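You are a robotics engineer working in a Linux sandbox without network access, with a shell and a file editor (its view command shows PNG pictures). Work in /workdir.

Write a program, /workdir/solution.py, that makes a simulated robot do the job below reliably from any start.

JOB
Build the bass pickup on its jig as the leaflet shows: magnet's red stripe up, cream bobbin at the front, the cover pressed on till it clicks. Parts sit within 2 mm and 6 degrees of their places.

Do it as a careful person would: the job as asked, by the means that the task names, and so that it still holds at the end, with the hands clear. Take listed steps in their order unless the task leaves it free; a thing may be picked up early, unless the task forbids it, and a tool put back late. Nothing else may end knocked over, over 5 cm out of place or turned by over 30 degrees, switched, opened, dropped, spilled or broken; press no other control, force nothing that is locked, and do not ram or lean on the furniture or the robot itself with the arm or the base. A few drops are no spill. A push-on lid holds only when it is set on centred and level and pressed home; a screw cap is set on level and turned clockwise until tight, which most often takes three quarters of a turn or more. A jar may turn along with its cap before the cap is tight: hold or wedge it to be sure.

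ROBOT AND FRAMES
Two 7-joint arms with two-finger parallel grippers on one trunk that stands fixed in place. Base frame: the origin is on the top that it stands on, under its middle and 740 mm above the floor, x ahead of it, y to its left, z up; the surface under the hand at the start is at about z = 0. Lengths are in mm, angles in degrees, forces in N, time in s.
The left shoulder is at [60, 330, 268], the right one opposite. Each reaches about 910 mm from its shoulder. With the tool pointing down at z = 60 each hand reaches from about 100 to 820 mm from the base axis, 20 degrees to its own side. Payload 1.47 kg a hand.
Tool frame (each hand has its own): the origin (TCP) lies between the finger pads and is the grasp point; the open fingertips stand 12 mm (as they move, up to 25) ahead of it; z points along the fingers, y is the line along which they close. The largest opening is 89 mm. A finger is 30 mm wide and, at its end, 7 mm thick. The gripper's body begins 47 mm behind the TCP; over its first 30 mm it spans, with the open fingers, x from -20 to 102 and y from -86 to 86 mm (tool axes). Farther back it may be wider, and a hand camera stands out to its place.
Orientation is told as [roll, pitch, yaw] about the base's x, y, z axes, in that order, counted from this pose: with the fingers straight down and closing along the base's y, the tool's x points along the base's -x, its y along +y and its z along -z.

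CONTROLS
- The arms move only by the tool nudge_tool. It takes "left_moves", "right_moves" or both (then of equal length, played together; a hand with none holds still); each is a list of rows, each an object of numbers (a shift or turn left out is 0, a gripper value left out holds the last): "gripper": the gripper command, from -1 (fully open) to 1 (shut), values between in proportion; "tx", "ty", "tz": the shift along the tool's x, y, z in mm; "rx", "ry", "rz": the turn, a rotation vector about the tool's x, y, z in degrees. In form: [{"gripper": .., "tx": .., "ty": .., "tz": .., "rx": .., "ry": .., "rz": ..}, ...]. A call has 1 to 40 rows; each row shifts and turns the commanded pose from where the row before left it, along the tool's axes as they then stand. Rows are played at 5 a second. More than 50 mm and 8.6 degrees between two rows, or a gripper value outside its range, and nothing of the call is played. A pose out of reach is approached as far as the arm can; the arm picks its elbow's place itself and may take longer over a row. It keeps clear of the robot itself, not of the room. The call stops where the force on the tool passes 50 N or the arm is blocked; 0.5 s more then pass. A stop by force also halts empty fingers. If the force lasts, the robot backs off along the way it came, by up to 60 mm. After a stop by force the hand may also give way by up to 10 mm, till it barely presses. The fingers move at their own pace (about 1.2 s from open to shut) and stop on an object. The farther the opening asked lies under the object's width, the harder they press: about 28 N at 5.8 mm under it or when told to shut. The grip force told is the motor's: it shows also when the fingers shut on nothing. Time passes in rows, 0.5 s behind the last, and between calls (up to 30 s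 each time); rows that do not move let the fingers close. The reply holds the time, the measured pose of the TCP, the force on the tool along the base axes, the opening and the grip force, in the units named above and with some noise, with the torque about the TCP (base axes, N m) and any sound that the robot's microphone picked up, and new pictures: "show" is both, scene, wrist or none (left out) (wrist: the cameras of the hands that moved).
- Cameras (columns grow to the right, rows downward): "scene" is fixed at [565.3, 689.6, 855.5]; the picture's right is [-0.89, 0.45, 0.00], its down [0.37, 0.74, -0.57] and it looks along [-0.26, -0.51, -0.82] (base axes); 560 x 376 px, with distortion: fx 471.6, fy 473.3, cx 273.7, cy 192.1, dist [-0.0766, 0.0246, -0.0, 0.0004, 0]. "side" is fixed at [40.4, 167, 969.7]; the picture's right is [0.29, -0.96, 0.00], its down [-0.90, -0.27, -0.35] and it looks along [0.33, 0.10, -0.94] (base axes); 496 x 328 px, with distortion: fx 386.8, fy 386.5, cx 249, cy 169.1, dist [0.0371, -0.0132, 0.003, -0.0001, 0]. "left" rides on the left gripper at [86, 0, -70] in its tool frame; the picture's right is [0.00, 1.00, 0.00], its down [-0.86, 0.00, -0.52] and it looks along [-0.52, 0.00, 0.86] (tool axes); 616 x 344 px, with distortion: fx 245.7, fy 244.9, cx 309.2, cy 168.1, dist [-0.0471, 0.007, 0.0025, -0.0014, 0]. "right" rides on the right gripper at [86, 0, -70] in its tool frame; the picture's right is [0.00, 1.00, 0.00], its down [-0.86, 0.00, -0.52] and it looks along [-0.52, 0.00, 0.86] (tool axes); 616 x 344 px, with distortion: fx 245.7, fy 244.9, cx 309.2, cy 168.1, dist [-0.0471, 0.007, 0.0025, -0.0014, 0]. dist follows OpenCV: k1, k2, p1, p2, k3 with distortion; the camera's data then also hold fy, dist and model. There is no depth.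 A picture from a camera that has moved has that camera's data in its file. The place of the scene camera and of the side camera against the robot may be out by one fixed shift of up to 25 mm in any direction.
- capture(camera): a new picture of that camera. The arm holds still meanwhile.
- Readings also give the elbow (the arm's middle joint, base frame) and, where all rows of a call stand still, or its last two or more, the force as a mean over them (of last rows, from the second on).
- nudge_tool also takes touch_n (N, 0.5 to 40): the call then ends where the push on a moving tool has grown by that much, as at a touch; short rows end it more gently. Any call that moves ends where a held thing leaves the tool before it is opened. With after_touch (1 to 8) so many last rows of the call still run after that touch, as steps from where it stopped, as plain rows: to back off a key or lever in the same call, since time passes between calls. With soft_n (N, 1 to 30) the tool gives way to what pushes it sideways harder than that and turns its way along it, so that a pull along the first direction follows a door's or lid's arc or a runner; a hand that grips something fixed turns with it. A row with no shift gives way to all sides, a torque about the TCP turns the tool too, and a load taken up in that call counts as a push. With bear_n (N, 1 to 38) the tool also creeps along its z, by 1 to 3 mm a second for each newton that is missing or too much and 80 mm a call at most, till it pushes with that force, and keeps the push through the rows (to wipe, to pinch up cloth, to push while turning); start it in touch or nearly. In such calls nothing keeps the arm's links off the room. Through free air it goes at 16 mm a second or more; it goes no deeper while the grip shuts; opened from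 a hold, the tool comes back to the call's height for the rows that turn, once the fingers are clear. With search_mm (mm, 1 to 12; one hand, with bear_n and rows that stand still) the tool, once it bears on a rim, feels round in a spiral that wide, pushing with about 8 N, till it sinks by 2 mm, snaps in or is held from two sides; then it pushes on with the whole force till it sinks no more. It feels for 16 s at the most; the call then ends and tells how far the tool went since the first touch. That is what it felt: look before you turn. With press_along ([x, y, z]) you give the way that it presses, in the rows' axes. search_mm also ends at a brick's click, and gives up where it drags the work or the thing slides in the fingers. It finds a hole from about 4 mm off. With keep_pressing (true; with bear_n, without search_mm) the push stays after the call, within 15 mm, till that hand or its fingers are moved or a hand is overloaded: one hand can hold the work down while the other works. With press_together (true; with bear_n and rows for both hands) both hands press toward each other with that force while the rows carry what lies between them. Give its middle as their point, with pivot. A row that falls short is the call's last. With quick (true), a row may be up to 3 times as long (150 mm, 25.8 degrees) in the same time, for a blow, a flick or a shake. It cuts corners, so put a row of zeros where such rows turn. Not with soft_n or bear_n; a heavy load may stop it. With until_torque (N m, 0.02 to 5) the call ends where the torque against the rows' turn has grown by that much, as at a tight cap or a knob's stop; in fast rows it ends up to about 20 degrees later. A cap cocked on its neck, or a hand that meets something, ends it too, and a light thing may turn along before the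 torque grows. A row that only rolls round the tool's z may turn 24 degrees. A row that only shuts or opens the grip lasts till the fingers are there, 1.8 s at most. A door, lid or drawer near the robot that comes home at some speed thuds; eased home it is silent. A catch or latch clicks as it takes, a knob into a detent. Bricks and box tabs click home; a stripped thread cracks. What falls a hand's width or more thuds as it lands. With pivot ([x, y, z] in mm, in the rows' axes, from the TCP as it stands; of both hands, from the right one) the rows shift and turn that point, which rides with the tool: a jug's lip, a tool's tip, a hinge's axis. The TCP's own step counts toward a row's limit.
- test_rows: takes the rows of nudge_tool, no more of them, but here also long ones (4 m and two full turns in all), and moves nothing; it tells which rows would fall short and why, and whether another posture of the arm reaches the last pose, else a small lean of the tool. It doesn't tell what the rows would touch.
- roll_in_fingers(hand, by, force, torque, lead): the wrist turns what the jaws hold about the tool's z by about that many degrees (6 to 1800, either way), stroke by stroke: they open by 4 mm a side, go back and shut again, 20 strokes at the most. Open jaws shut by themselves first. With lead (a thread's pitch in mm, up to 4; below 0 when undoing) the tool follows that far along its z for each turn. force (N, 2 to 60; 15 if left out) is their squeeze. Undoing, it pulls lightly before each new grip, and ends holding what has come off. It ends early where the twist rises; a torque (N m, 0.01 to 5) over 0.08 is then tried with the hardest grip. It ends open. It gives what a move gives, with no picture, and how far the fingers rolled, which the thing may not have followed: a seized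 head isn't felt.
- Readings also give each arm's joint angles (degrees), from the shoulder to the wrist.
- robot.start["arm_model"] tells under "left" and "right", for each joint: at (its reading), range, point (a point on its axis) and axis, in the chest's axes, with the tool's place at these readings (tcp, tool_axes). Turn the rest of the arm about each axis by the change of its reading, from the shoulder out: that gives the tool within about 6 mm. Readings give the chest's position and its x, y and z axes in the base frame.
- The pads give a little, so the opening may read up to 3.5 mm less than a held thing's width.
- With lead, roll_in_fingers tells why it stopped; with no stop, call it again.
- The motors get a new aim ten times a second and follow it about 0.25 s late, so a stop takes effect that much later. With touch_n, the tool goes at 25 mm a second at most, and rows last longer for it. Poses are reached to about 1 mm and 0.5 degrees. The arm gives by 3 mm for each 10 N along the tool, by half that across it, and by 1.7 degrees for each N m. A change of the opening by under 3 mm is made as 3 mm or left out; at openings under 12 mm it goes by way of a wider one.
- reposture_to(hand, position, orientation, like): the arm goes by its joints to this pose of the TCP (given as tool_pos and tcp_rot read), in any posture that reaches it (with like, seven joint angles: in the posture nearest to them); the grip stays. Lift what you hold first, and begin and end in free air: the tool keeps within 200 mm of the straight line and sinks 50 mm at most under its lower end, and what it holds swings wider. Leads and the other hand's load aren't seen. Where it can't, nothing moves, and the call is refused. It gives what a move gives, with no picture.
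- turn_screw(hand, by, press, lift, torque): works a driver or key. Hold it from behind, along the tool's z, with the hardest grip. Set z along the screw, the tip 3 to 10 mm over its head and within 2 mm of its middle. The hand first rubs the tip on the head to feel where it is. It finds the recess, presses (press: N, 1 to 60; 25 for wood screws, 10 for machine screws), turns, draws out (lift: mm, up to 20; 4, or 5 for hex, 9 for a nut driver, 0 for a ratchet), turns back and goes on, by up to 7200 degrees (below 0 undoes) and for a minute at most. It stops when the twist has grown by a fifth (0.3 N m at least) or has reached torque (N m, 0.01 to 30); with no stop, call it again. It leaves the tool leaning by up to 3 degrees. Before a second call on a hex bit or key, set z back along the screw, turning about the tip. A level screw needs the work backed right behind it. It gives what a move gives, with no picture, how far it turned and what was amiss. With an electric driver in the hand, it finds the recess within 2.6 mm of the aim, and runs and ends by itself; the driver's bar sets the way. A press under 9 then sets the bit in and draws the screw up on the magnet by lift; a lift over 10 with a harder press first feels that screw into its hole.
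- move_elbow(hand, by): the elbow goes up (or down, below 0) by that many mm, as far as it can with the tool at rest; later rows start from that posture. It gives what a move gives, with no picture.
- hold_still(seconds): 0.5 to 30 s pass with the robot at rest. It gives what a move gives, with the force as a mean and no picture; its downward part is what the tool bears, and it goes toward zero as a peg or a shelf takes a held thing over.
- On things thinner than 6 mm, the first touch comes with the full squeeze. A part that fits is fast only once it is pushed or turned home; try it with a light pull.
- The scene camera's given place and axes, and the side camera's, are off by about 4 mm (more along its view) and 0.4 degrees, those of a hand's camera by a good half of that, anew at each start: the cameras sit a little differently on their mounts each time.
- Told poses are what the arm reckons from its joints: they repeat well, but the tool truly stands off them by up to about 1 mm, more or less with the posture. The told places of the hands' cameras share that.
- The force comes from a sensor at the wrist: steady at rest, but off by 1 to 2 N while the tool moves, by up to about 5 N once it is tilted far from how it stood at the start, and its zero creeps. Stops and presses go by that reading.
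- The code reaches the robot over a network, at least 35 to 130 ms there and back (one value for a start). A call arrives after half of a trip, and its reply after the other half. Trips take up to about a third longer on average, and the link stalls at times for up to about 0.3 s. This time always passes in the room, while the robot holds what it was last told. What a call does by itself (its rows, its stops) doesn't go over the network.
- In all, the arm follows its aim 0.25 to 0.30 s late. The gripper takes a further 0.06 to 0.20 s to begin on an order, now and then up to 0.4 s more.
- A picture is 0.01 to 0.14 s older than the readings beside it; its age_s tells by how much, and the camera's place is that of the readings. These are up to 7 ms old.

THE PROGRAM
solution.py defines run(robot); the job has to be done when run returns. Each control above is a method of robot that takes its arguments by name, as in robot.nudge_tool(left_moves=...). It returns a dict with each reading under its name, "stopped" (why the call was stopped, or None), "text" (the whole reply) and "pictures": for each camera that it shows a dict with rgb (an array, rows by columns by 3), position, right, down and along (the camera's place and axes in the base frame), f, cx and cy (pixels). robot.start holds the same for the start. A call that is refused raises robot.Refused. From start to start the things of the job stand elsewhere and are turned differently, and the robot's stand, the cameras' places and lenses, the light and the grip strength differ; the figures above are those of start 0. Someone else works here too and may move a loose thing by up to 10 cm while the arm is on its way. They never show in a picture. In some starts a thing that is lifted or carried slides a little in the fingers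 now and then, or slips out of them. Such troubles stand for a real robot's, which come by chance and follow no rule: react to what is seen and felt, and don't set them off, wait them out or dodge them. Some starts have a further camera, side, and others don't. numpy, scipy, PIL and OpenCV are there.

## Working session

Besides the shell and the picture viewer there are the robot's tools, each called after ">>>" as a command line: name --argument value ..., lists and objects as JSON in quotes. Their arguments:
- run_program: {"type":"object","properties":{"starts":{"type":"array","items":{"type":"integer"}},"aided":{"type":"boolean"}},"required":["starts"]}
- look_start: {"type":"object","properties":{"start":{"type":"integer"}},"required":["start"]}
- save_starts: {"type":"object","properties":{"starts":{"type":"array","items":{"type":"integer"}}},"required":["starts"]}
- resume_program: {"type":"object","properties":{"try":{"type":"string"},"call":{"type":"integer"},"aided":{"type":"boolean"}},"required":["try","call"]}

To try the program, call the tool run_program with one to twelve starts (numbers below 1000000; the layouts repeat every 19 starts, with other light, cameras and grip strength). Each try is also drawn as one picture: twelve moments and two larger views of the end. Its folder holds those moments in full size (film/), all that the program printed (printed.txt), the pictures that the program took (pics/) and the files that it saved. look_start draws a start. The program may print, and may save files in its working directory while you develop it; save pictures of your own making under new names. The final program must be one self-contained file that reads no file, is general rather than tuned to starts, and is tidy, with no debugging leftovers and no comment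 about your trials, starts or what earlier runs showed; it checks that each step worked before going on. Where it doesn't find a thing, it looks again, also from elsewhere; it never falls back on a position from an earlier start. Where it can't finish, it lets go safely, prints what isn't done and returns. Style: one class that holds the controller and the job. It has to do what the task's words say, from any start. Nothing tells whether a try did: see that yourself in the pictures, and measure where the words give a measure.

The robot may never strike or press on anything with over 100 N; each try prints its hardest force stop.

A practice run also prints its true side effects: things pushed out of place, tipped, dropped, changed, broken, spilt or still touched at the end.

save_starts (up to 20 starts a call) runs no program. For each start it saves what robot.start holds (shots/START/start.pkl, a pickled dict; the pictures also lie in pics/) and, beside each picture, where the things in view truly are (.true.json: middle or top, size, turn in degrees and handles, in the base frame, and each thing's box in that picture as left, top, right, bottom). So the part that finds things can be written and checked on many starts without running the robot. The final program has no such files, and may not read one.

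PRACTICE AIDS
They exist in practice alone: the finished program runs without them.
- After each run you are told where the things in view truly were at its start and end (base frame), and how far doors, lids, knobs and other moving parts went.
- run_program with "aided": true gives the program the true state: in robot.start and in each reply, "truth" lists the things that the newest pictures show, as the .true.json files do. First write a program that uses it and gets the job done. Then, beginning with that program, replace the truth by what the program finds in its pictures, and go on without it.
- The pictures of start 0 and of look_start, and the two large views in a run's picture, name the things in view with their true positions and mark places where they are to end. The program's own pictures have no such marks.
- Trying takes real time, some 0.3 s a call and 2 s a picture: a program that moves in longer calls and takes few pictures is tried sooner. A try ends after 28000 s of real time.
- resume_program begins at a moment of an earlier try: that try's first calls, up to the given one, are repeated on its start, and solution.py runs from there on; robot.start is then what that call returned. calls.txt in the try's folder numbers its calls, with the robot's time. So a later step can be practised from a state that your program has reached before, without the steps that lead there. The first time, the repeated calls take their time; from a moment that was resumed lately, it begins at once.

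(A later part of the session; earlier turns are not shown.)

```bash
cd /workdir; wc -l main.py devtail.py; cat build.sh
```

```text
 1123 main.py
   86 devtail.py
 1209 total
#!/bin/bash
# ./build.sh          -> main + dev tail ; ./build.sh x.py -> plus an experiment ; ./build.sh final -> main only
cd /workdir
if [ "$1" = final ]; then cp main.py solution.py; else cat main.py devtail.py $1 > solution.py; fi
python -c "import solution"
```

```bash
cd /workdir; sed -n 1,420p main.py
```

```text
"""Build the bass pickup on its jig: baseplate, magnet, two bobbins, eight poles and the cover.

Things are found by matching colour patterns in top-down mosaics of hand-camera pictures and
measured by fitting their outlines to the edges in close pictures. Lengths are in mm, angles in
degrees, poses are 4 x 4 matrices. A part's frame lies in the middle of its foot, x along its
length; the jig's y points away from the word FRONT.
"""
from types import SimpleNamespace

import cv2
import numpy as np
from numpy.linalg import inv, norm
from scipy.spatial import cKDTree
from scipy.spatial.transform import Rotation

SHOULDER = {"left": np.array([60.0, 330.0]), "right": np.array([60.0, -330.0])}
OTHER = {"left": "right", "right": "left"}
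DOWN = np.diag([-1.0, 1.0, -1.0, 1.0])
FULL_OPENING = 88.8
FINGER_GAP = 3.5
CRUISE = 95.0
PARK_HEIGHT = 295.0
CAMERA_ROUND = (-315, -225, -135, -45)
MAX_SETBACKS = 30

HOLE_X = (-28.5, -9.5, 9.5, 28.5)
ROW_Y = 11.6
PLATE_TOP = 21.6
POLE_RADIUS, POLE_LENGTH = 4.75, 25.0
RAISING_LEAN = -53.0

MAT, GREY, STEEL, DARK, CREAM, WOOD, BRASS, RED, PAPER, SEEN = range(10)
LYING_FLAT = (20, 20, 0.3, 0.1, 0.1, 20)
ANY_POSE = (20, 20, 10, 10, 10, 20)


# Poses

def frame(place=(0, 0, 0), yaw=0.0, pitch=0.0, roll=0.0):
    pose = np.eye(4)
    pose[:3, :3] = Rotation.from_euler("xyz", [roll, pitch, yaw], degrees=True).as_matrix()
    pose[:3, 3] = place
    return pose


def from_step(step):
    pose = np.eye(4)
    pose[:3, :3] = Rotation.from_rotvec(step[3:6], degrees=True).as_matrix()
    pose[:3, 3] = step[:3]
    return pose


def to_step(pose):
    return np.r_[pose[:3, 3], Rotation.from_matrix(pose[:3, :3]).as_rotvec(degrees=True)]


def carry(pose, points):
    return np.asarray(points, float) @ pose[:3, :3].T + pose[:3, 3]


def raised(pose, height):
    return frame((0, 0, height)) @ pose


def moved_to(pose, place):
    return frame((*(place - pose[:2, 3]), 0)) @ pose


def yaw_of(pose):
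    return np.degrees(np.arctan2(pose[1, 0] - pose[0, 1], pose[0, 0] + pose[1, 1]))


def tilt_of(pose):
    return np.degrees(np.arccos(min(abs(pose[2, 2]), 1)))


def bearing(vector):
    return np.degrees(np.arctan2(vector[1], vector[0]))


def heading(angle):
    return np.array([np.cos(np.radians(angle)), np.sin(np.radians(angle))])


def unit(vector):
    return vector / (norm(vector) + 1e-9)


# The hand's shape

def tip_ahead(opening):
    return np.sqrt(54.7 ** 2 - (opening / 2 - 9.45) ** 2) - 30


def hand_pose(tips, yaw, lean=0.0, opening=0.0):
    """Tool pose with the fingertips at a place; a positive lean lowers the camera's side."""
    return frame(tips, yaw, -lean) @ DOWN @ frame((0, 0, -tip_ahead(opening)))


def box(x, y, z):
    return np.array([sorted(x), sorted(y), sorted(z)], float).T


def finger_boxes(opening):
    tip, half = tip_ahead(opening), opening / 2
    layers = [(15, half, half + 7, tip - 40, tip), (9, half + 7, half + 15, tip - 45, tip - 7),
              (14, half, half + 28, tip - 55, tip - 38), (16, 0, max(60, half + 42), -77, tip - 55)]
    return [box((-x, x), (side * inner, side * outer), (back, front))
            for side in (1, -1) for x, inner, outer, back, front in layers]


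BODY_BOXES = [box((-20, 40), (-55, 55), (-85, -47)), box((40, 104), (-46, 46), (-110, -60)),
              box((-60, 50), (-55, 55), (-380, -85))]


def clearance(points, boxes):
    least = np.inf
    for low, high in boxes:
        outside = np.maximum(low - points, points - high)
        least = min(least, np.min(norm(np.maximum(outside, 0), axis=1) + np.minimum(outside.max(1), 0), initial=np.inf))
    return least


def top_face(length, width, z, spacing=3.0):
    x, y = np.meshgrid(*[np.linspace(-side / 2, side / 2, int(side / spacing) + 2) for side in (length, width)])
    return np.c_[x.ravel(), y.ravel(), np.full(x.size, z)]


# Outlines: rows of point, tangent, and the height of the wall up (+) or down (-) from that edge

def line(a, b, z, spacing):
    a, b = np.array([*a, z], float), np.array([*b, z], float)
    count = max(3, int(norm(b - a) / spacing))
    along = (np.arange(count)[:, None] + 1) / (count + 1)
    return np.c_[a + along * (b - a), np.tile(unit(b - a), (count, 1)), np.zeros(count)]


def arc(x, y, z, radius, count, start=0, end=360):
    a = np.radians(start + (np.arange(count) + 0.5) / count * (end - start))
    return np.c_[x + radius * np.cos(a), y + radius * np.sin(a), z + 0 * a, -np.sin(a), np.cos(a), 0 * a, 0 * a]


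def mirrored(half_way, z, spacing):
    """Edges along these corners and along their image through the middle."""
    return np.vstack([line(side * np.array(a), side * np.array(b), z, spacing)
                      for side in (1, -1) for a, b in zip(half_way, half_way[1:])])


def rectangle(length, width, z, spacing):
    return mirrored([(length / 2, -width / 2), (length / 2, width / 2), (-length / 2, width / 2)], z, spacing)


def walled(rim, depth):
    return np.r_[rim - [0, 0, 0, 0, 0, 0, depth], rim + [0, 0, -depth, 0, 0, 0, depth]]


JIG_BASE = np.vstack([walled(rectangle(148.2, 78, 6.4, 5), 6.4),
                      walled(mirrored([(76, -11.3), (96.2, -11.3), (96.2, 11.3), (76, 11.3)], 2.9, 4), 2.9)])
JIG_BLOCK = walled(rectangle(120.4, 32.2, 18.1, 5), 11.7)
PLATE_OUTLINE = np.vstack([mirrored([(61.1, -5.1), (61.1, 5.1), (47.1, 26.1), (-47.1, 26.1), (-61.1, 5.1)], 0.9, 3)]
                          + [arc(x, 0, 0.9, 2.4, 10) for x in (-54.1, 54.1)])
MAGNET_OUTLINE = np.vstack([walled(rectangle(63.6, 12.3, 5.7, 2.5), 5.7), rectangle(40, 5.1, 5.7, 1.5)])
BOBBIN_OUTLINE = np.vstack([walled(np.vstack([mirrored([(32.7, 11.2), (-32.7, 11.2)], 12.7, 3.2),
                                              arc(32.7, 0, 12.7, 11.2, 14, -90, 90),
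                                              arc(-32.7, 0, 12.7, 11.2, 14, 90, 270)]), 12.7)]
                           + [arc(x, 0, 12.7, 4.8, 16) for x in HOLE_X] + [arc(x, 0, 12.7, 1.8, 8) for x in (-38.8, 38.8)])
COVER_OUTLINE = np.vstack([walled(rectangle(95, 52, 21.7, 4), 21.7)]
                          + [arc(x, y, 21.7, 5.3, 14) for x in HOLE_X for y in (-ROW_Y, ROW_Y)])
POLE_OUTLINE = arc(0, 0, 24.7, 4.3, 24)


# Colour patterns: terms of region, colour class, and the term's worth at none and at all of that class

def ramp(value, low, high):
    return np.clip((value - low) / (high - low), 0, 1)


def colour_classes(image):
    """Soft class maps, from each pixel's tone against that of the blue mat in the same picture."""
    logs = np.log(image + 4)
    tone = np.dstack([logs[..., 0] - logs[..., 1], logs[..., 2] - logs[..., 1], logs.mean(2)])
    blueness = tone[..., 1] - tone[..., 0]
    plain = (tone[..., 2] > np.log(30)) & (abs(tone[..., 0] + tone[..., 1]) < 0.25)
    plain[0, 0] = True
    mat = np.median(tone[plain & (blueness > np.percentile(blueness[plain], 96) - 0.13)], 0)
    redder, bluer, level = np.moveaxis(tone - mat, 2, 0)
    warmth = redder - bluer
    red = ramp(redder + 0.4 * bluer, 0.24, 0.38)
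    brass = ramp(-bluer, 0.66, 0.82) * (1 - red)
    other = ramp(warmth, 0.10, 0.20)
    neutral, pale = other * ramp(warmth, 0.48, 0.38), other * ramp(warmth, 0.74, 0.62)
    return np.dstack([(1 - other) * ramp(level, -1.3, -0.9),
                      neutral * ramp(level, -0.6, -0.3),
                      neutral * ramp(level, -0.9, -0.6),
                      pale * ramp(level, 0.1, -0.25),
                      pale * ramp(warmth, 0.36, 0.46) * ramp(level, 0.0, 0.3),
                      (other - pale) * (1 - brass) * (1 - red) * ramp(level, -0.7, -0.4),
                      brass, red,
                      pale * ramp(level, -0.1, 0.2),
                      np.ones_like(level)]).astype(np.float32)


def slab(x, y, length, width):
    return np.maximum(abs(x) - length / 2, abs(y) - width / 2)


def bores(x, y, rows):
    return np.min([np.hypot(x - hole_x, y - hole_y) for hole_x in HOLE_X for hole_y in rows], 0) - 5


def standing_out(distance, colour, ring=8):
    border = (distance > 1) & (distance < 1 + ring)
    return [(border, colour, 1, 0), (border, MAT, 0.4, 1)]


def jig_pattern(x, y):
    body = np.minimum(slab(x, y, 148, 78), slab(x, y, 192, 22))
    return [(body < 0, GREY, 0, 1)] + standing_out(body, GREY, 12)


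def leaflet_pattern(x, y):
    return [(slab(x, y - 14, 410, 24) < 0, PAPER, 0, 1), (slab(x, y + 14, 410, 24) < 0, MAT, 0, 1),
            (slab(x, y - 100, 410, 140) < 0, MAT, 1, 0)]


def plate_pattern(x, y):
    body = np.maximum(slab(x, y, 122, 52), 0.83 * abs(x) + 0.555 * abs(y) - 53.5)
    return [(body < 0, BRASS, 0, 1)] + standing_out(body + 1, BRASS)[:1] + standing_out(body, BRASS)[1:]


def magnet_pattern(x, y):
    body, stripe = slab(x, y, 64, 12), slab(x, y, 40, 5)
    return [(stripe < 0, RED, 0, 1), ((stripe > 1) & (body < 3), RED, 1, -1),
            ((stripe > 1.5) & (body < 0), DARK, 0.3, 1), ((body > 2) & (body < 9), MAT, 0.4, 1)]


def bobbin_pattern(colour):
    def pattern(x, y):
        body, holes = np.hypot(np.maximum(abs(x) - 33, 0), y) - 11, bores(x, y, [0])
        return [((body < 0) & (holes > 0), colour, 0, 1), (holes < -1, CREAM, 1, 0.4)] + standing_out(body, colour)
    return pattern


def cover_pattern(x, y):
    body, holes = slab(x, y, 95, 52), bores(x, y, [-ROW_Y, ROW_Y])
    return [((body < 0) & (holes > 0), RED, 0, 1), (holes < -1, RED, 1, 0.5)] + standing_out(body - 6, RED)


def pole_pattern(x, y):
    body = np.hypot(x, y) - 3.8
    return [(body < 0, STEEL, 0, 1)] + standing_out(body - 1, STEEL, 4)


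def lying_pole_pattern(x, y):
    body = slab(x, y, 24, 7.6)
    return [(body < 0, STEEL, 0, 1)] + standing_out(body - 1, STEEL, 4)


def describe(name, size, pattern, **details):
    """A kind of thing.

    face: height of its pattern; grips: pairs of hand yaw and width; tips: fingertip heights over
    its foot; slides: shifts of the grip; seat: its place on the jig; entered: the gap over the seat
    under which it has found its pins or hole; let_go: the gap at which it is released.
    """
    kind = dict(name=name, size=size, pattern=pattern, face=size[2], outline=None, reach=size[0] / 2 + 18, cell=2.0,
                yaws=range(0, 180, 10), count=2, grips=((0, size[1]), (180, size[1])), slides=(0, 8, -8, 16, -16),
                leans=(0,), let_go=-3.0)
    return SimpleNamespace(**{**kind, **details})


JIG = describe("jig", (192, 78, 6), jig_pattern, cell=4.0, yaws=range(0, 180, 6), count=4)
LEAFLET = describe("leaflet", (420, 193, 0), leaflet_pattern, reach=280, cell=8.0, yaws=range(0, 360, 4))
PLATE = describe("baseplate", (122, 52, 17), plate_pattern, face=1, outline=PLATE_OUTLINE, grips=((90, 81), (270, 81)),
                 tips=(9,), slides=(0,), leans=(0, 12), seat=(0, 0, 20), entered=2.5)
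MAGNET = describe("magnet", (64, 12, 6), magnet_pattern, outline=MAGNET_OUTLINE, cell=1.5, tips=(1.5, 3),
                  slides=(0, 6, -6, 12, -12), seat=(0, 0, PLATE_TOP), entered=1.8)
CREAM_BOBBIN = describe("cream bobbin", (88, 22.3, 13), bobbin_pattern(CREAM), outline=BOBBIN_OUTLINE, tips=(5, 8.5),
                        seat=(0, -ROW_Y, 28), entered=4.0)
BLACK_BOBBIN = describe("black bobbin", (88, 22.3, 13), bobbin_pattern(DARK), outline=BOBBIN_OUTLINE, tips=(8.8,),
                        seat=(0, ROW_Y, 28), entered=6.0)
COVER = describe("cover", (95, 52, 22), cover_pattern, outline=COVER_OUTLINE, tips=(8, 14),
                 seat=(0, 0, PLATE_TOP), entered=2.5)
POLE = describe("pole", (9.5, 9.5, POLE_LENGTH), pole_pattern, outline=POLE_OUTLINE, reach=12, cell=1.0, yaws=[0],
                count=24, grips=[(yaw, 9.5) for yaw in range(0, 360, 20)], tips=(15,), slides=(0,),
                leans=(0, 12, 22, 32, -15, -30), entered=13.0, let_go=6.0)
LYING_POLE = describe("lying pole", (POLE_LENGTH, 9.5, 9.5), lying_pole_pattern, face=6, reach=22, cell=1.5,
                      yaws=range(0, 180, 15), count=12, grips=((0, 9.5), (180, 9.5), (90, 25), (270, 25)),
                      tips=(1, 3.5), slides=(0, 5, -5, 11, -11, 17, -17))
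PARTS = (PLATE, MAGNET, CREAM_BOBBIN, BLACK_BOBBIN, COVER)
POLE_HOLES = [(bobbin, x) for bobbin in (CREAM_BOBBIN, BLACK_BOBBIN) for x in HOLE_X]


class PickupBuilder:
    def __init__(self, robot):
        self.robot = robot
        self.readings = dict(robot.start)
        self.hand = "left"
        self.aim = {hand: self.tool(hand) for hand in SHOULDER}
        self.mount = {}
        self.jig_by_hand = {}
        self.jig = self.leaflet = None
        self.things = []
        self.wood = np.zeros((0, 3))
        self.letdowns = []
        self.look_again_at = None
        self.held = None
        self.built = {}
        self.poles_in = 0
        self.clicked = False
        self.setbacks = 0
        self.random = np.random.default_rng(0)

    # Moving

    def tool(self, hand=None):
        hand = hand or self.hand
        roll, pitch, yaw = self.readings[hand + "_tcp_rot"]
        return frame(self.readings[hand + "_tool_pos"], yaw, pitch, roll) @ DOWN

    def opening(self):
        return self.readings[self.hand + "_opening"]

    def azimuth(self, pose):
        return bearing(pose[:2, 3] - SHOULDER[self.hand])

    def winding(self, pose):
        """The hand's yaw against its arm, from -360 to 0, which is what the last joint allows."""
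        winding = (yaw_of(pose @ DOWN) - self.azimuth(pose)) % 360 - 360
        if abs(winding + 180) > 168:
            present = self.readings[self.hand + "_joint angles"][6] * (1 if self.hand == "left" else -1) - 180
            winding += 360 * round((present - winding) / 360) * (abs(present + 180) > 120)
        return winding

    def between(self, start, end, stride, turn=8.0):
        yaws = [self.azimuth(pose) + self.winding(pose) for pose in (start, end)]
        first, last = [np.r_[pose[:3, 3], to_step(frame(yaw=-yaw) @ pose @ DOWN)[3:], yaw]
                       for yaw, pose in zip(yaws, (start, end))]
        count = int(np.ceil(max(norm((last - first)[:3]) / stride, norm((last - first)[3:]) / turn) - 1e-3))
        return [frame(at[:3], at[6]) @ from_step(np.r_[0, 0, 0, at[3:6]]) @ DOWN
                for at in np.linspace(first, last, count + 1)[1:]]

    def path(self, waypoints, stride, turn=8.0):
        starts = [self.aim[self.hand], *waypoints]
        return [pose for start, end in zip(starts, waypoints) for pose in self.between(start, end, stride, turn)]

    def rows_for(self, poses):
        aim, rows = self.aim[self.hand], []
        for pose in poses:
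            step = np.round(to_step(inv(aim) @ pose), 1)
            rows.append(dict(zip(("tx", "ty", "tz", "rx", "ry", "rz"), step.tolist())))
            aim = aim @ from_step(step)
        return rows, aim

    def play(self, rows, opening=None, show="none", **options):
        if opening is not None:
            rows[0]["gripper"] = float(np.clip(1 - 2 * opening / FULL_OPENING, -1, 1))
        try:
            reply = self.robot.nudge_tool(**{self.hand + "_moves": rows}, show=show, **options)
        except self.robot.Refused as refusal:
            raise RuntimeError(f"a move was refused: {refusal}") from refusal
        self.readings.update(reply)
        if reply["stopped"]:
            self.aim[self.hand] = self.tool()
        if self.held and self.held.kind is COVER:
            self.clicked |= any(sound in reply["text"].partition("heard:")[2] for sound in ("snap", "click"))
        if self.held and self.opening() < self.held.width - 4:
            self.look_again_at, self.held = self.tool()[:2, 3], None
            raise RuntimeError("the part slipped out of the fingers")
        return reply

    def move(self, *waypoints, stride=45.0, rest=0, opening=None, show="none", **options):
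        """Play a path; False if it was stopped or fell short."""
        poses = self.path(waypoints, stride)
        poses += [waypoints[-1]] * max(rest, not poses)
        for first in range(0, len(poses), 40):
            rows, aim = self.rows_for(poses[first:first + 40])
            reply = self.play(rows, opening, show if first + 40 >= len(poses) else "none", **options)
            miss = to_step(inv(aim) @ self.tool())
            strain = 0.3 * norm(reply[self.hand + "_ft_force"])
            if reply["stopped"] or norm(miss[:3]) > 4 + strain or norm(miss[3:]) > 3:
                self.aim[self.hand] = self.tool()
                return False
            self.aim[self.hand] = aim
        return True

    def grip(self, opening):
        self.play([{}], opening)

    def rise(self, height, **options):
        return self.move(raised(self.aim[self.hand], height), stride=15, **options)

    def way_out(self, place, margin=0.0):
        """Directions away from whatever tall thing stands too near for the hand to turn freely."""
        columns = ((SHOULDER[self.hand], 200), (SHOULDER[OTHER[self.hand]], 230), (np.zeros(2), 220))
        pushes = [unit(place - foot) for foot, room in columns if norm(place - foot) < room + margin]
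        if self.leaflet is not None:
            along, behind, _ = carry(inv(self.leaflet), (*place, 0))
            if abs(along) < 320 + margin and behind > -110 - margin:
                pushes.append(-self.leaflet[:2, 1])
        return pushes

    def in_the_open(self, place):
        for _ in range(60):
            pushes = self.way_out(place)
            if not pushes or self.jig is None:
                break
            place = place + 8 * unit(sum(pushes) + 1.2 * unit(self.jig[:2, 3] - place))
        return place

    def route(self, goal, cruise=CRUISE):
        """Waypoints up, out into the open, across while turning, in and down."""
        start = self.aim[self.hand]
        change = to_step(inv(start) @ goal)
        if norm(goal[:2, 3] - start[:2, 3]) < 25 and norm(change[3:]) < 20:
            return [goal]
        legs = []
        for end in (start, goal):
            leg = [raised(end, max(0, cruise - end[2, 3]))]
            if tilt_of(end) > 35:
```

```bash
cd /workdir; sed -n 420,800p main.py
```

```text
            if tilt_of(end) > 35:
                leg.append(frame(leg[0][:3, 3], yaw_of(end @ DOWN)) @ DOWN)
            legs.append(leg + [moved_to(leg[-1], self.in_the_open(end[:2, 3]))])
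        crossing = self.between(legs[0][-1], legs[1][-1], 20, 360)
        if self.jig is not None and any(self.way_out(pose[:2, 3], -15) for pose in crossing):
            legs[0].append(moved_to(crossing[len(crossing) // 2], self.jig[:2, 3]))
        return legs[0] + legs[1][::-1] + [goal]

    def go(self, goal, cruise=CRUISE, **options):
        if not self.move(*self.route(goal, cruise), stride=30 if self.held else 45, **options):
            raise RuntimeError(f"the {self.hand} hand did not get where it was sent")

    def park(self):
        """Swing the arm away from the jig, but no nearer to the wall than the leaflet stands."""
        shoulder, to_jig = SHOULDER[self.hand], inv(self.jig)

        def behind(place):
            return carry(to_jig, (*place, 0))[1]

        limit = max(behind(self.leaflet[:2, 3]) + 100, behind(shoulder) + 30)
        ahead, places = bearing(self.jig[:2, 3] - shoulder), [shoulder + 230 * unit(self.jig[:2, 3] - shoulder)]
        for radius in (230, 320, 400):
            for swing in range(0, 101, 5):
                place = shoulder + radius * heading(ahead + swing * np.sign(shoulder[1]))
                if behind(place) > limit:
                    break
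                places.append(place)
        place = max(places, key=lambda place: norm(place - self.jig[:2, 3]))
        goal = frame((*place, PARK_HEIGHT), bearing(place - shoulder) - 180) @ DOWN
        halfway = shoulder + max(norm(place - shoulder), 300) * unit(unit(place - shoulder) + heading(ahead))
        start = raised(self.aim[self.hand], PARK_HEIGHT - self.aim[self.hand][2, 3])
        self.go(frame((*halfway, PARK_HEIGHT), bearing(halfway - shoulder) - 180) @ DOWN, start[2, 3], opening=FULL_OPENING)
        if not self.move(goal):
            raise RuntimeError(f"the {self.hand} arm could not be parked")

    def change_hands(self):
        self.park()
        self.hand = OTHER[self.hand]
        if self.hand in self.jig_by_hand:
            self.jig = self.jig_by_hand[self.hand]
        else:
            self.calibrate()

    # Choosing poses

    def obstacles(self, place, skip=None):
        jig = [top_face(148, 78, 6.5), top_face(192, 22, 3), top_face(120, 32, 18)]
        jig += [carry(self.built[kind.name], top_face(*kind.size)) for kind in PARTS if kind.name in self.built]
        ring = arc(0, 0, 0, 1, 24)[:, :3]
        columns = [ring * radius + (*foot, z) for z in range(0, 400, 20)
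                   for foot, radius in ((SHOULDER["left"], 65), (SHOULDER["right"], 65), ((0, 0), 45))]
        sheet = carry(self.leaflet @ frame(roll=54) @ frame((0, 164, 0)), top_face(460, 328, 4, 10))
        loose = [carry(thing.pose, top_face(*thing.kind.size)) for thing in self.things if thing is not skip]
        points = np.vstack([carry(self.jig, np.vstack(jig)), *columns, sheet, self.wood, *loose])
        return points[norm(points[:, :2] - place, axis=1) < 200 + points[:, 2]]

    @staticmethod
    def crowding(pose, opening, obstacles):
        points = carry(inv(pose), obstacles)
        points = points[(points[:, 2] < 35) & (abs(points[:, 1]) < 110)]
        near = points[abs(points[:, 0]) < 25]
        return 4 * max(0, 2.5 - clearance(near, finger_boxes(opening))) + max(0, 12 - clearance(points, BODY_BOXES))

    def wrist_radius(self, pose):
        return norm(pose[:2, 3] - 300 * pose[:2, 2] - SHOULDER[self.hand])

    def within_reach(self, pose, approach):
        place = pose[:2, 3]
        if not (self.way_out(place, 30) or self.wrist_radius(pose) > 600 or tilt_of(pose) > 25
                or norm(place - self.tool(OTHER[self.hand])[:2, 3]) < 300):
            return True
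        rows = self.rows_for(self.path(self.route(raised(pose, approach)) + [pose], 200, 60))[0]
        try:
            return "every row is in reach" in self.robot.test_rows(**{self.hand + "_moves": rows})["text"]
        except self.robot.Refused:
            return False

    def choose(self, options, skip=None, approach=45.0, worst=np.inf):
        """The cheapest option that the arm reaches, with crowding and a wound-up wrist counted in."""
        options = [option for option in options
                   if 180 < self.wrist_radius(option.pose) < 700 and abs(self.winding(option.pose) + 180) < 158]
        if not options:
            return None
        obstacles = self.obstacles(options[0].pose[:2, 3], skip)
        for option in options:
            radius = self.wrist_radius(option.pose)
            option.cost += (self.crowding(option.pose, option.opening, obstacles)
                            + (abs(self.winding(option.pose) + 180) / 130) ** 3 + max(0, 210 - radius, radius - 660) / 10)
        ranked = sorted((option for option in options if option.cost < worst), key=lambda option: option.cost)
        refused = []
        for option in ranked:
            if any(norm(to_step(inv(pose) @ option.pose)[3:]) < 5 for pose in refused):
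                continue
            if self.within_reach(option.pose, approach):
                return option
            refused.append(option.pose)
            if len(refused) >= 16:
                break
        return None

    def grasp_option(self, thing, local, width, cost):
        return SimpleNamespace(pose=thing.pose @ local, local=local, width=width, cost=cost,
                               opening=min(width + 2 * FINGER_GAP, FULL_OPENING))

    def grasps(self, thing):
        kind = thing.kind
        return [self.grasp_option(thing, hand_pose((*(slide * heading(yaw)), tips + abs(lean) / 8), yaw, lean, width), width,
                                  abs(slide) / 6 + abs(lean) / 8 + (tips - kind.tips[0]) / 2 + (width - kind.grips[0][1]) / 8
                                  + self.random.random() * self.letdowns_at(thing.pose) * 3)
                for yaw, width in kind.grips for slide in kind.slides for tips in kind.tips for lean in kind.leans
                if width != POLE_LENGTH or abs(slide) < 12]

    def plan_grasp(self, thing):
        grasp = self.choose(self.grasps(thing), thing)
        if grasp is None:
            self.change_hands()
            grasp = self.choose(self.grasps(thing), thing)
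        if grasp is None:
            raise RuntimeError(f"neither hand reaches the {thing.kind.name}")
        return grasp

    # Seeing

    def view_of(self, camera, picture):
        told = np.eye(4)
        u, _, vt = np.linalg.svd(np.array([picture["right"], picture["down"], picture["along"]], float).T)
        told[:3, :3], told[:3, 3] = u @ vt, picture["position"]
        on_hand = camera in SHOULDER
        return SimpleNamespace(camera=camera, told=told, classes=None,
                               image=cv2.GaussianBlur(np.asarray(picture["rgb"], np.float32), (0, 0), 0.6),
                               focal=np.array([picture["f"], picture.get("fy", picture["f"])]),
                               centre=np.array([picture["cx"], picture["cy"]]), dist=picture.get("dist", np.zeros(5)),
                               tool=self.tool(camera) if on_hand else np.eye(4),
                               fingers=finger_boxes(self.readings[camera + "_opening"]) if on_hand else [])

    def look(self, pose, cruise=CRUISE, **options):
        self.go(pose, cruise, rest=3, show="wrist", **options)
        pictures = self.readings.pop("pictures", None) or {}
        if self.hand not in pictures:
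            pictures = self.robot.capture(camera=self.hand)["pictures"]
        return self.view_of(self.hand, pictures[self.hand])

    def look_from(self, place, height, yaws):
        """One picture of a place from about each of these directions, as far as the arm can."""
        views = []
        for yaw in yaws:
            choice = self.choose([SimpleNamespace(pose=hand_pose((*place, height), yaw + turn, lean, FULL_OPENING),
                                                  opening=FULL_OPENING, cost=abs(turn) / 15 + abs(lean) / 8)
                                  for turn in (0, 25, -25) for lean in (0, 20, -15)], approach=0, worst=12)
            if choice:
                views.append(self.look(choice.pose, opening=FULL_OPENING))
        return views

    def look_round(self, place, height, offset=0):
        yaws = [bearing(place - SHOULDER[self.hand]) + winding + offset for winding in CAMERA_ROUND]
        return self.look_from(place, height, yaws if self.winding(self.aim[self.hand]) < -180 else yaws[::-1])

    def camera(self, view):
        return view.told @ self.mount.get(view.camera, np.eye(4))

    def project(self, view, points, camera=None):
        camera = self.camera(view) if camera is None else camera
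        local = (points - camera[:3, 3].astype(points.dtype)) @ camera[:3, :3].astype(points.dtype)
        depth = np.maximum(local[..., 2], 1e-3)
        x, y = np.clip(local[..., 0] / depth, -2, 2), np.clip(local[..., 1] / depth, -2, 2)
        k1, k2, p1, p2, k3 = map(float, view.dist)
        r = x * x + y * y
        bent = np.stack([x * k + 2 * p1 * x * y + p2 * (r + 2 * x * x), y * k + p1 * (r + 2 * y * y) + 2 * p2 * x * y], -1)
        return bent * view.focal.astype(points.dtype) + view.centre.astype(points.dtype)

    def sample(self, view, points, colours):
        """The class maps at these points; all are zero behind the fingers and outside the picture."""
        if view.classes is None:
            free = np.ones(view.image.shape[:2], np.float32)
            for low, high in view.fingers:
                corners = np.stack(np.meshgrid(*zip(low - 1, high + 1)), -1).reshape(-1, 3)
                pixels = self.project(view, carry(view.tool, corners))
                cv2.fillConvexPoly(free, cv2.convexHull(np.round(pixels).astype(np.int32)), 0)
            view.classes = [layer * free for layer in np.moveaxis(colour_classes(view.image), 2, 0)]
        pixels = self.project(view, points.astype(np.float32))
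        return np.array([cv2.remap(view.classes[colour], pixels, None, cv2.INTER_LINEAR) for colour in colours])

    def mosaic(self, views, centre, half, height, cell, colours):
        axis = cell * np.arange(-(half // cell), half // cell + 1)
        x, y = np.meshgrid(centre[0] + axis, centre[1] + axis)
        points = np.dstack([x, y, np.full_like(x, height)]).astype(np.float32)
        total = 0
        for view in views:
            eye = self.camera(view)[:3, 3].tolist()
            squared = (points[..., 0] - eye[0]) ** 2 + (points[..., 1] - eye[1]) ** 2 + (height - eye[2]) ** 2
            total = total + self.sample(view, points, [*colours, SEEN]) * (200 * (eye[2] - height) / squared) ** 2
        return dict(zip(colours, total / (total[-1] + 1e-3))), points

    def search(self, kind, views, centre, radius, allowed=None):
        """The places within a circle that match a kind's pattern best."""
        axis = kind.cell * np.arange(-(kind.reach // kind.cell), kind.reach // kind.cell + 1)
        x, y = np.meshgrid(axis, axis)
        colours = sorted({term[1] for term in kind.pattern(x, y)})
        maps, points = self.mosaic(views, centre, radius + kind.reach, kind.face, kind.cell, colours)
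        best, best_yaw = np.zeros((2, *points.shape[:2]), np.float32)
        for yaw in kind.yaws:
            cos, sin = heading(yaw)
            score = 1.0
            for region, colour, at_none, at_all in kind.pattern(cos * x + sin * y, cos * y - sin * x):
                share = cv2.filter2D(maps[colour], -1, np.float32(region / region.sum()), borderType=cv2.BORDER_CONSTANT)
                score = score * np.maximum(at_none + (at_all - at_none) * share, 0)
            best_yaw[score > best] = yaw
            best = np.maximum(best, score)
        keep = (best > 0.05) & (norm(points[..., :2] - centre, axis=2) <= radius)
        places, scores, yaws = points[keep].astype(float), best[keep], best_yaw[keep]
        if allowed:
            scores *= allowed(places)
        found = []
        while len(found) < kind.count and scores.any():
            at = scores.argmax()
            found.append(SimpleNamespace(kind=kind, score=float(scores[at]), pose=frame((*places[at, :2], 0), yaws[at])))
            scores[norm(places - places[at], axis=1) < 0.75 * kind.reach] = 0
        return found

    def align(self, kind, guess, views, spread):
        """Rough pose in all six freedoms, by sampling for the best match of the colour pattern."""
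        x, y = self.random.uniform(-kind.reach, kind.reach, (2, 30000))
        terms = [(np.c_[x[region], y[region], np.full(region.sum(), kind.face)][:250], *rest)
                 for region, *rest in kind.pattern(x, y)]
        mean, scatter = np.zeros(6), np.diag(np.square(spread))
        for _ in range(16):
            steps = self.random.multivariate_normal(mean, scatter, 160)
            turns = Rotation.from_rotvec(steps[:, 3:], degrees=True).as_matrix()
            score = -0.004 * ((steps / spread) ** 2).sum(1)
            for points, colour, at_none, at_all in terms:
                placed = carry(guess, points @ turns.transpose(0, 2, 1) + steps[:, None, :3])
                share, seen = sum(self.sample(view, placed, [colour, SEEN]).sum(2) for view in views)
                score += np.log(np.maximum(at_none + (at_all - at_none) * share / (seen + 1), 0.01))
            best = steps[np.argsort(-score)[:24]]
            mean, scatter = best.mean(0), 0.6 * np.cov(best.T) + 0.4 * scatter
        return guess @ from_step(mean)

    def screened(self, view, points, pose, boxes, margin=0.0):
        eye = carry(inv(pose), self.camera(view)[:3, 3])
        rays = carry(inv(pose), points) - eye
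        rays[rays == 0] = 1e-9
        hidden = np.zeros(len(points), bool)
        for low, high in boxes:
            a, b = (low - margin - eye) / rays, (high + margin - eye) / rays
            enter, leave = np.minimum(a, b).max(1), np.maximum(a, b).min(1)
            hidden |= (enter < leave) & (enter < 1) & (leave > 0)
        return hidden

    def visible_edges(self, view, outline, pose, screens):
        points, depth = carry(pose, outline[:, :3]), outline[:, 6]
        pixels = self.project(view, points)
        tangent = self.project(view, carry(pose, outline[:, :3] + 0.3 * outline[:, 3:6])) - pixels
        normal = tangent[:, ::-1] * [1, -1] / (norm(tangent, axis=1)[:, None] + 1e-9)
        wall = abs(((self.project(view, points + depth[:, None] * pose[:3, 2]) - pixels) * normal).sum(1))
        outward = np.c_[outline[:, 4], -outline[:, 3], 0 * depth] @ pose[:3, :3].T
        facing = ((self.camera(view)[:3, 3] - points) * outward).sum(1) > 0
        seen = (depth == 0) | (facing & (wall > 3)) | ((depth < 0) & (~facing | (wall < 0.6)))
        seen &= np.all((pixels > 4) & (pixels < np.array(view.image.shape[1::-1]) - 5), axis=1)
        seen &= ~self.screened(view, points, view.tool, view.fingers, 1.0)
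        for screen_pose, boxes in screens:
            seen &= ~self.screened(view, points, screen_pose, boxes)
        return outline[seen, :3], pixels[seen], normal[seen]

    @staticmethod
    def nearest_edges(view, pixels, normal, reach):
        offsets = np.arange(-reach - 1, reach + 1.01, 0.25)
        profile = 0
        for side in (-1, 0, 1):
            at = (pixels + side * normal[:, ::-1] * [1, -1])[:, None] + offsets[:, None] * normal[:, None]
            profile = profile + cv2.remap(view.image, at.astype(np.float32), None, cv2.INTER_CUBIC) / 3
        slope = norm(profile[:, 4:] - profile[:, :-4], axis=2)
        before, here, after, offsets = slope[:, :-2], slope[:, 1:-1], slope[:, 2:], offsets[3:-3]
        merit = (here >= before) * (here > after) * np.sqrt(here) * np.exp(-0.5 * (offsets / (0.7 * reach)) ** 2)
        best = (np.arange(len(pixels)), merit.argmax(1))
        curve = np.minimum(before[best] - 2 * here[best] + after[best], -1e-6)
        offset = offsets[best[1]] + 0.125 * (before[best] - after[best]) / curve
        return pixels + offset[:, None] * normal, (merit[best] > 0) & (here[best] > 2.5)

    def fit(self, outline, guess, views, spread, screens=(), reaches=(6, 4, 2.5, 1.5, 1.5)):
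        """Pose of an outline, and the share of it that lies on edges.

        With twelve values in spread, the last six are for the camera's mount, which is fitted too.
        """
        spread, hand = np.array(spread, float), views[0].camera
        state = np.zeros(len(spread))

        def misses(state):
            pose, mount = guess @ from_step(state), from_step(state[6:]) if len(state) > 6 else self.mount.get(hand)
            return np.concatenate([[]] + [
                ((self.project(view, carry(pose, points), view.told @ mount) - edges) * normal).sum(1)
                for view, points, edges, normal in matches])

        for reach in reaches:
            if len(state) > 6:
                self.mount[hand] = from_step(state[6:])
            matches, expected = [], 0
            for view in views:
                points, pixels, normal = self.visible_edges(view, outline, guess @ from_step(state), screens)
                if len(pixels):
                    edges, found = self.nearest_edges(view, pixels, normal, reach)
                    matches.append((view, points[found], edges[found], normal[found]))
                    expected += len(pixels)
            miss = misses(state)
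            slopes = np.array([(misses(state + 1e-3 * axis) - miss) / 1e-3 for axis in np.eye(len(state))]).T
            for _ in range(4):
                weighted = slopes.T / (1 + (miss / max(0.4, reach / 4)) ** 2)
                change = -np.linalg.solve(weighted @ slopes + np.diag(spread ** -2), weighted @ miss + state / spread ** 2)
                state, miss = state + change, miss + slopes @ change
        return guess @ from_step(state), (abs(miss) < 0.7).sum() / max(expected, len(outline) / 4)

    def screens(self, skip=None):
        """The parts on the jig, as boxes that hide edges behind them."""
        screens = [(self.jig, [box((-59, 59), (-15, 15), (7, 17))])]
        for kind in PARTS:
            if kind.name in self.built and kind is not skip:
                length, width, _ = kind.size
                screens.append((self.jig @ self.built[kind.name],
                                [box((-length / 2, length / 2), (-width / 2, width / 2), (0, kind.face - 0.5))]))
        return screens

    # Finding things

    def turn_and_look(self):
        start = self.aim[self.hand]
        way = 90 if self.winding(start) < -180 else -90
        views = []
        for turn in range(1, 4):
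            if abs(self.winding(start) + way * turn + 180) < 165:
                if not self.move(start @ frame(yaw=-way * turn), rest=3, opening=FULL_OPENING, show="wrist"):
                    break
                views.append(self.view_of(self.hand, self.readings["pictures"][self.hand]))
        return views

    def off_the_robot(self, places, margin):
        feet = ((SHOULDER["left"], 65), (SHOULDER["right"], 65), (np.zeros(2), 45))
        return np.all([norm(places[:, :2] - foot, axis=1) > radius + margin for foot, radius in feet], 0)

    def find_jig(self):
        """Find the jig and the leaflet from afar, park one arm and measure the jig with the other."""
        pictures = self.robot.start["pictures"]
        views = [self.view_of(hand, pictures[hand]) for hand in SHOULDER if hand in pictures]
        for self.hand in SHOULDER:
            views += self.turn_and_look()
        sources = [views] + [[self.view_of(name, picture)] for name, picture in pictures.items() if name not in SHOULDER]
        for source in sources:
            for jig in self.search(JIG, source, (350, 0), 650, lambda places: self.off_the_robot(places, 70)):
                leaflets = self.search(LEAFLET, source, jig.pose[:2, 3], 420)
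                if jig.score < 0.35 or not leaflets:
                    continue
                self.leaflet = leaflets[0].pose
                self.jig = jig.pose @ frame(yaw=0 if carry(inv(jig.pose), self.leaflet[:3, 3])[1] > 0 else 180)
                self.hand = max(SHOULDER, key=lambda hand: norm(self.jig[:2, 3] - SHOULDER[hand]))
                try:
                    self.change_hands()
                    return
                except RuntimeError as trouble:
                    print(f"Looking for the jig again: {trouble}")
        raise RuntimeError("the jig was not found")

    def calibrate(self):
        """Measure the jig and how this hand's camera sits on its mount, from four sides."""
        views = self.look_round(self.jig[:2, 3], 110)
        found = self.search(JIG, views, self.jig[:2, 3], 40) if len(views) > 2 else []
        if not found:
            raise RuntimeError("the jig is not where it seemed to be")
        if not self.jig_by_hand:
            self.jig = found[0].pose @ frame(yaw=0 if found[0].pose[:2, 0] @ self.jig[:2, 0] > 0 else 180)
        outline = JIG_BASE if self.built else np.r_[JIG_BASE, JIG_BLOCK]
        pose, quality = self.fit(outline, self.jig, views, LYING_FLAT + (3, 3, 3, 0.3, 0.3, 0.3), self.screens(),
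                                 (10, 7, 5, 4, 3, 2, 1.5, 1.5))
        if quality < 0.55:
            raise RuntimeError("the jig could not be measured")
        self.jig = frame((*pose[:2, 3], 0), yaw_of(pose))
        if not self.jig_by_hand:
            turned = self.jig @ frame(yaw=180)
            self.jig = max((self.jig, turned), key=lambda jig: self.lettering(views, jig))
            self.note_things(views + self.look_round(self.jig[:2, 3], 235, 20), self.jig[:2, 3], 400)
        self.jig_by_hand[self.hand] = self.jig

    def lettering(self, views, jig):
```

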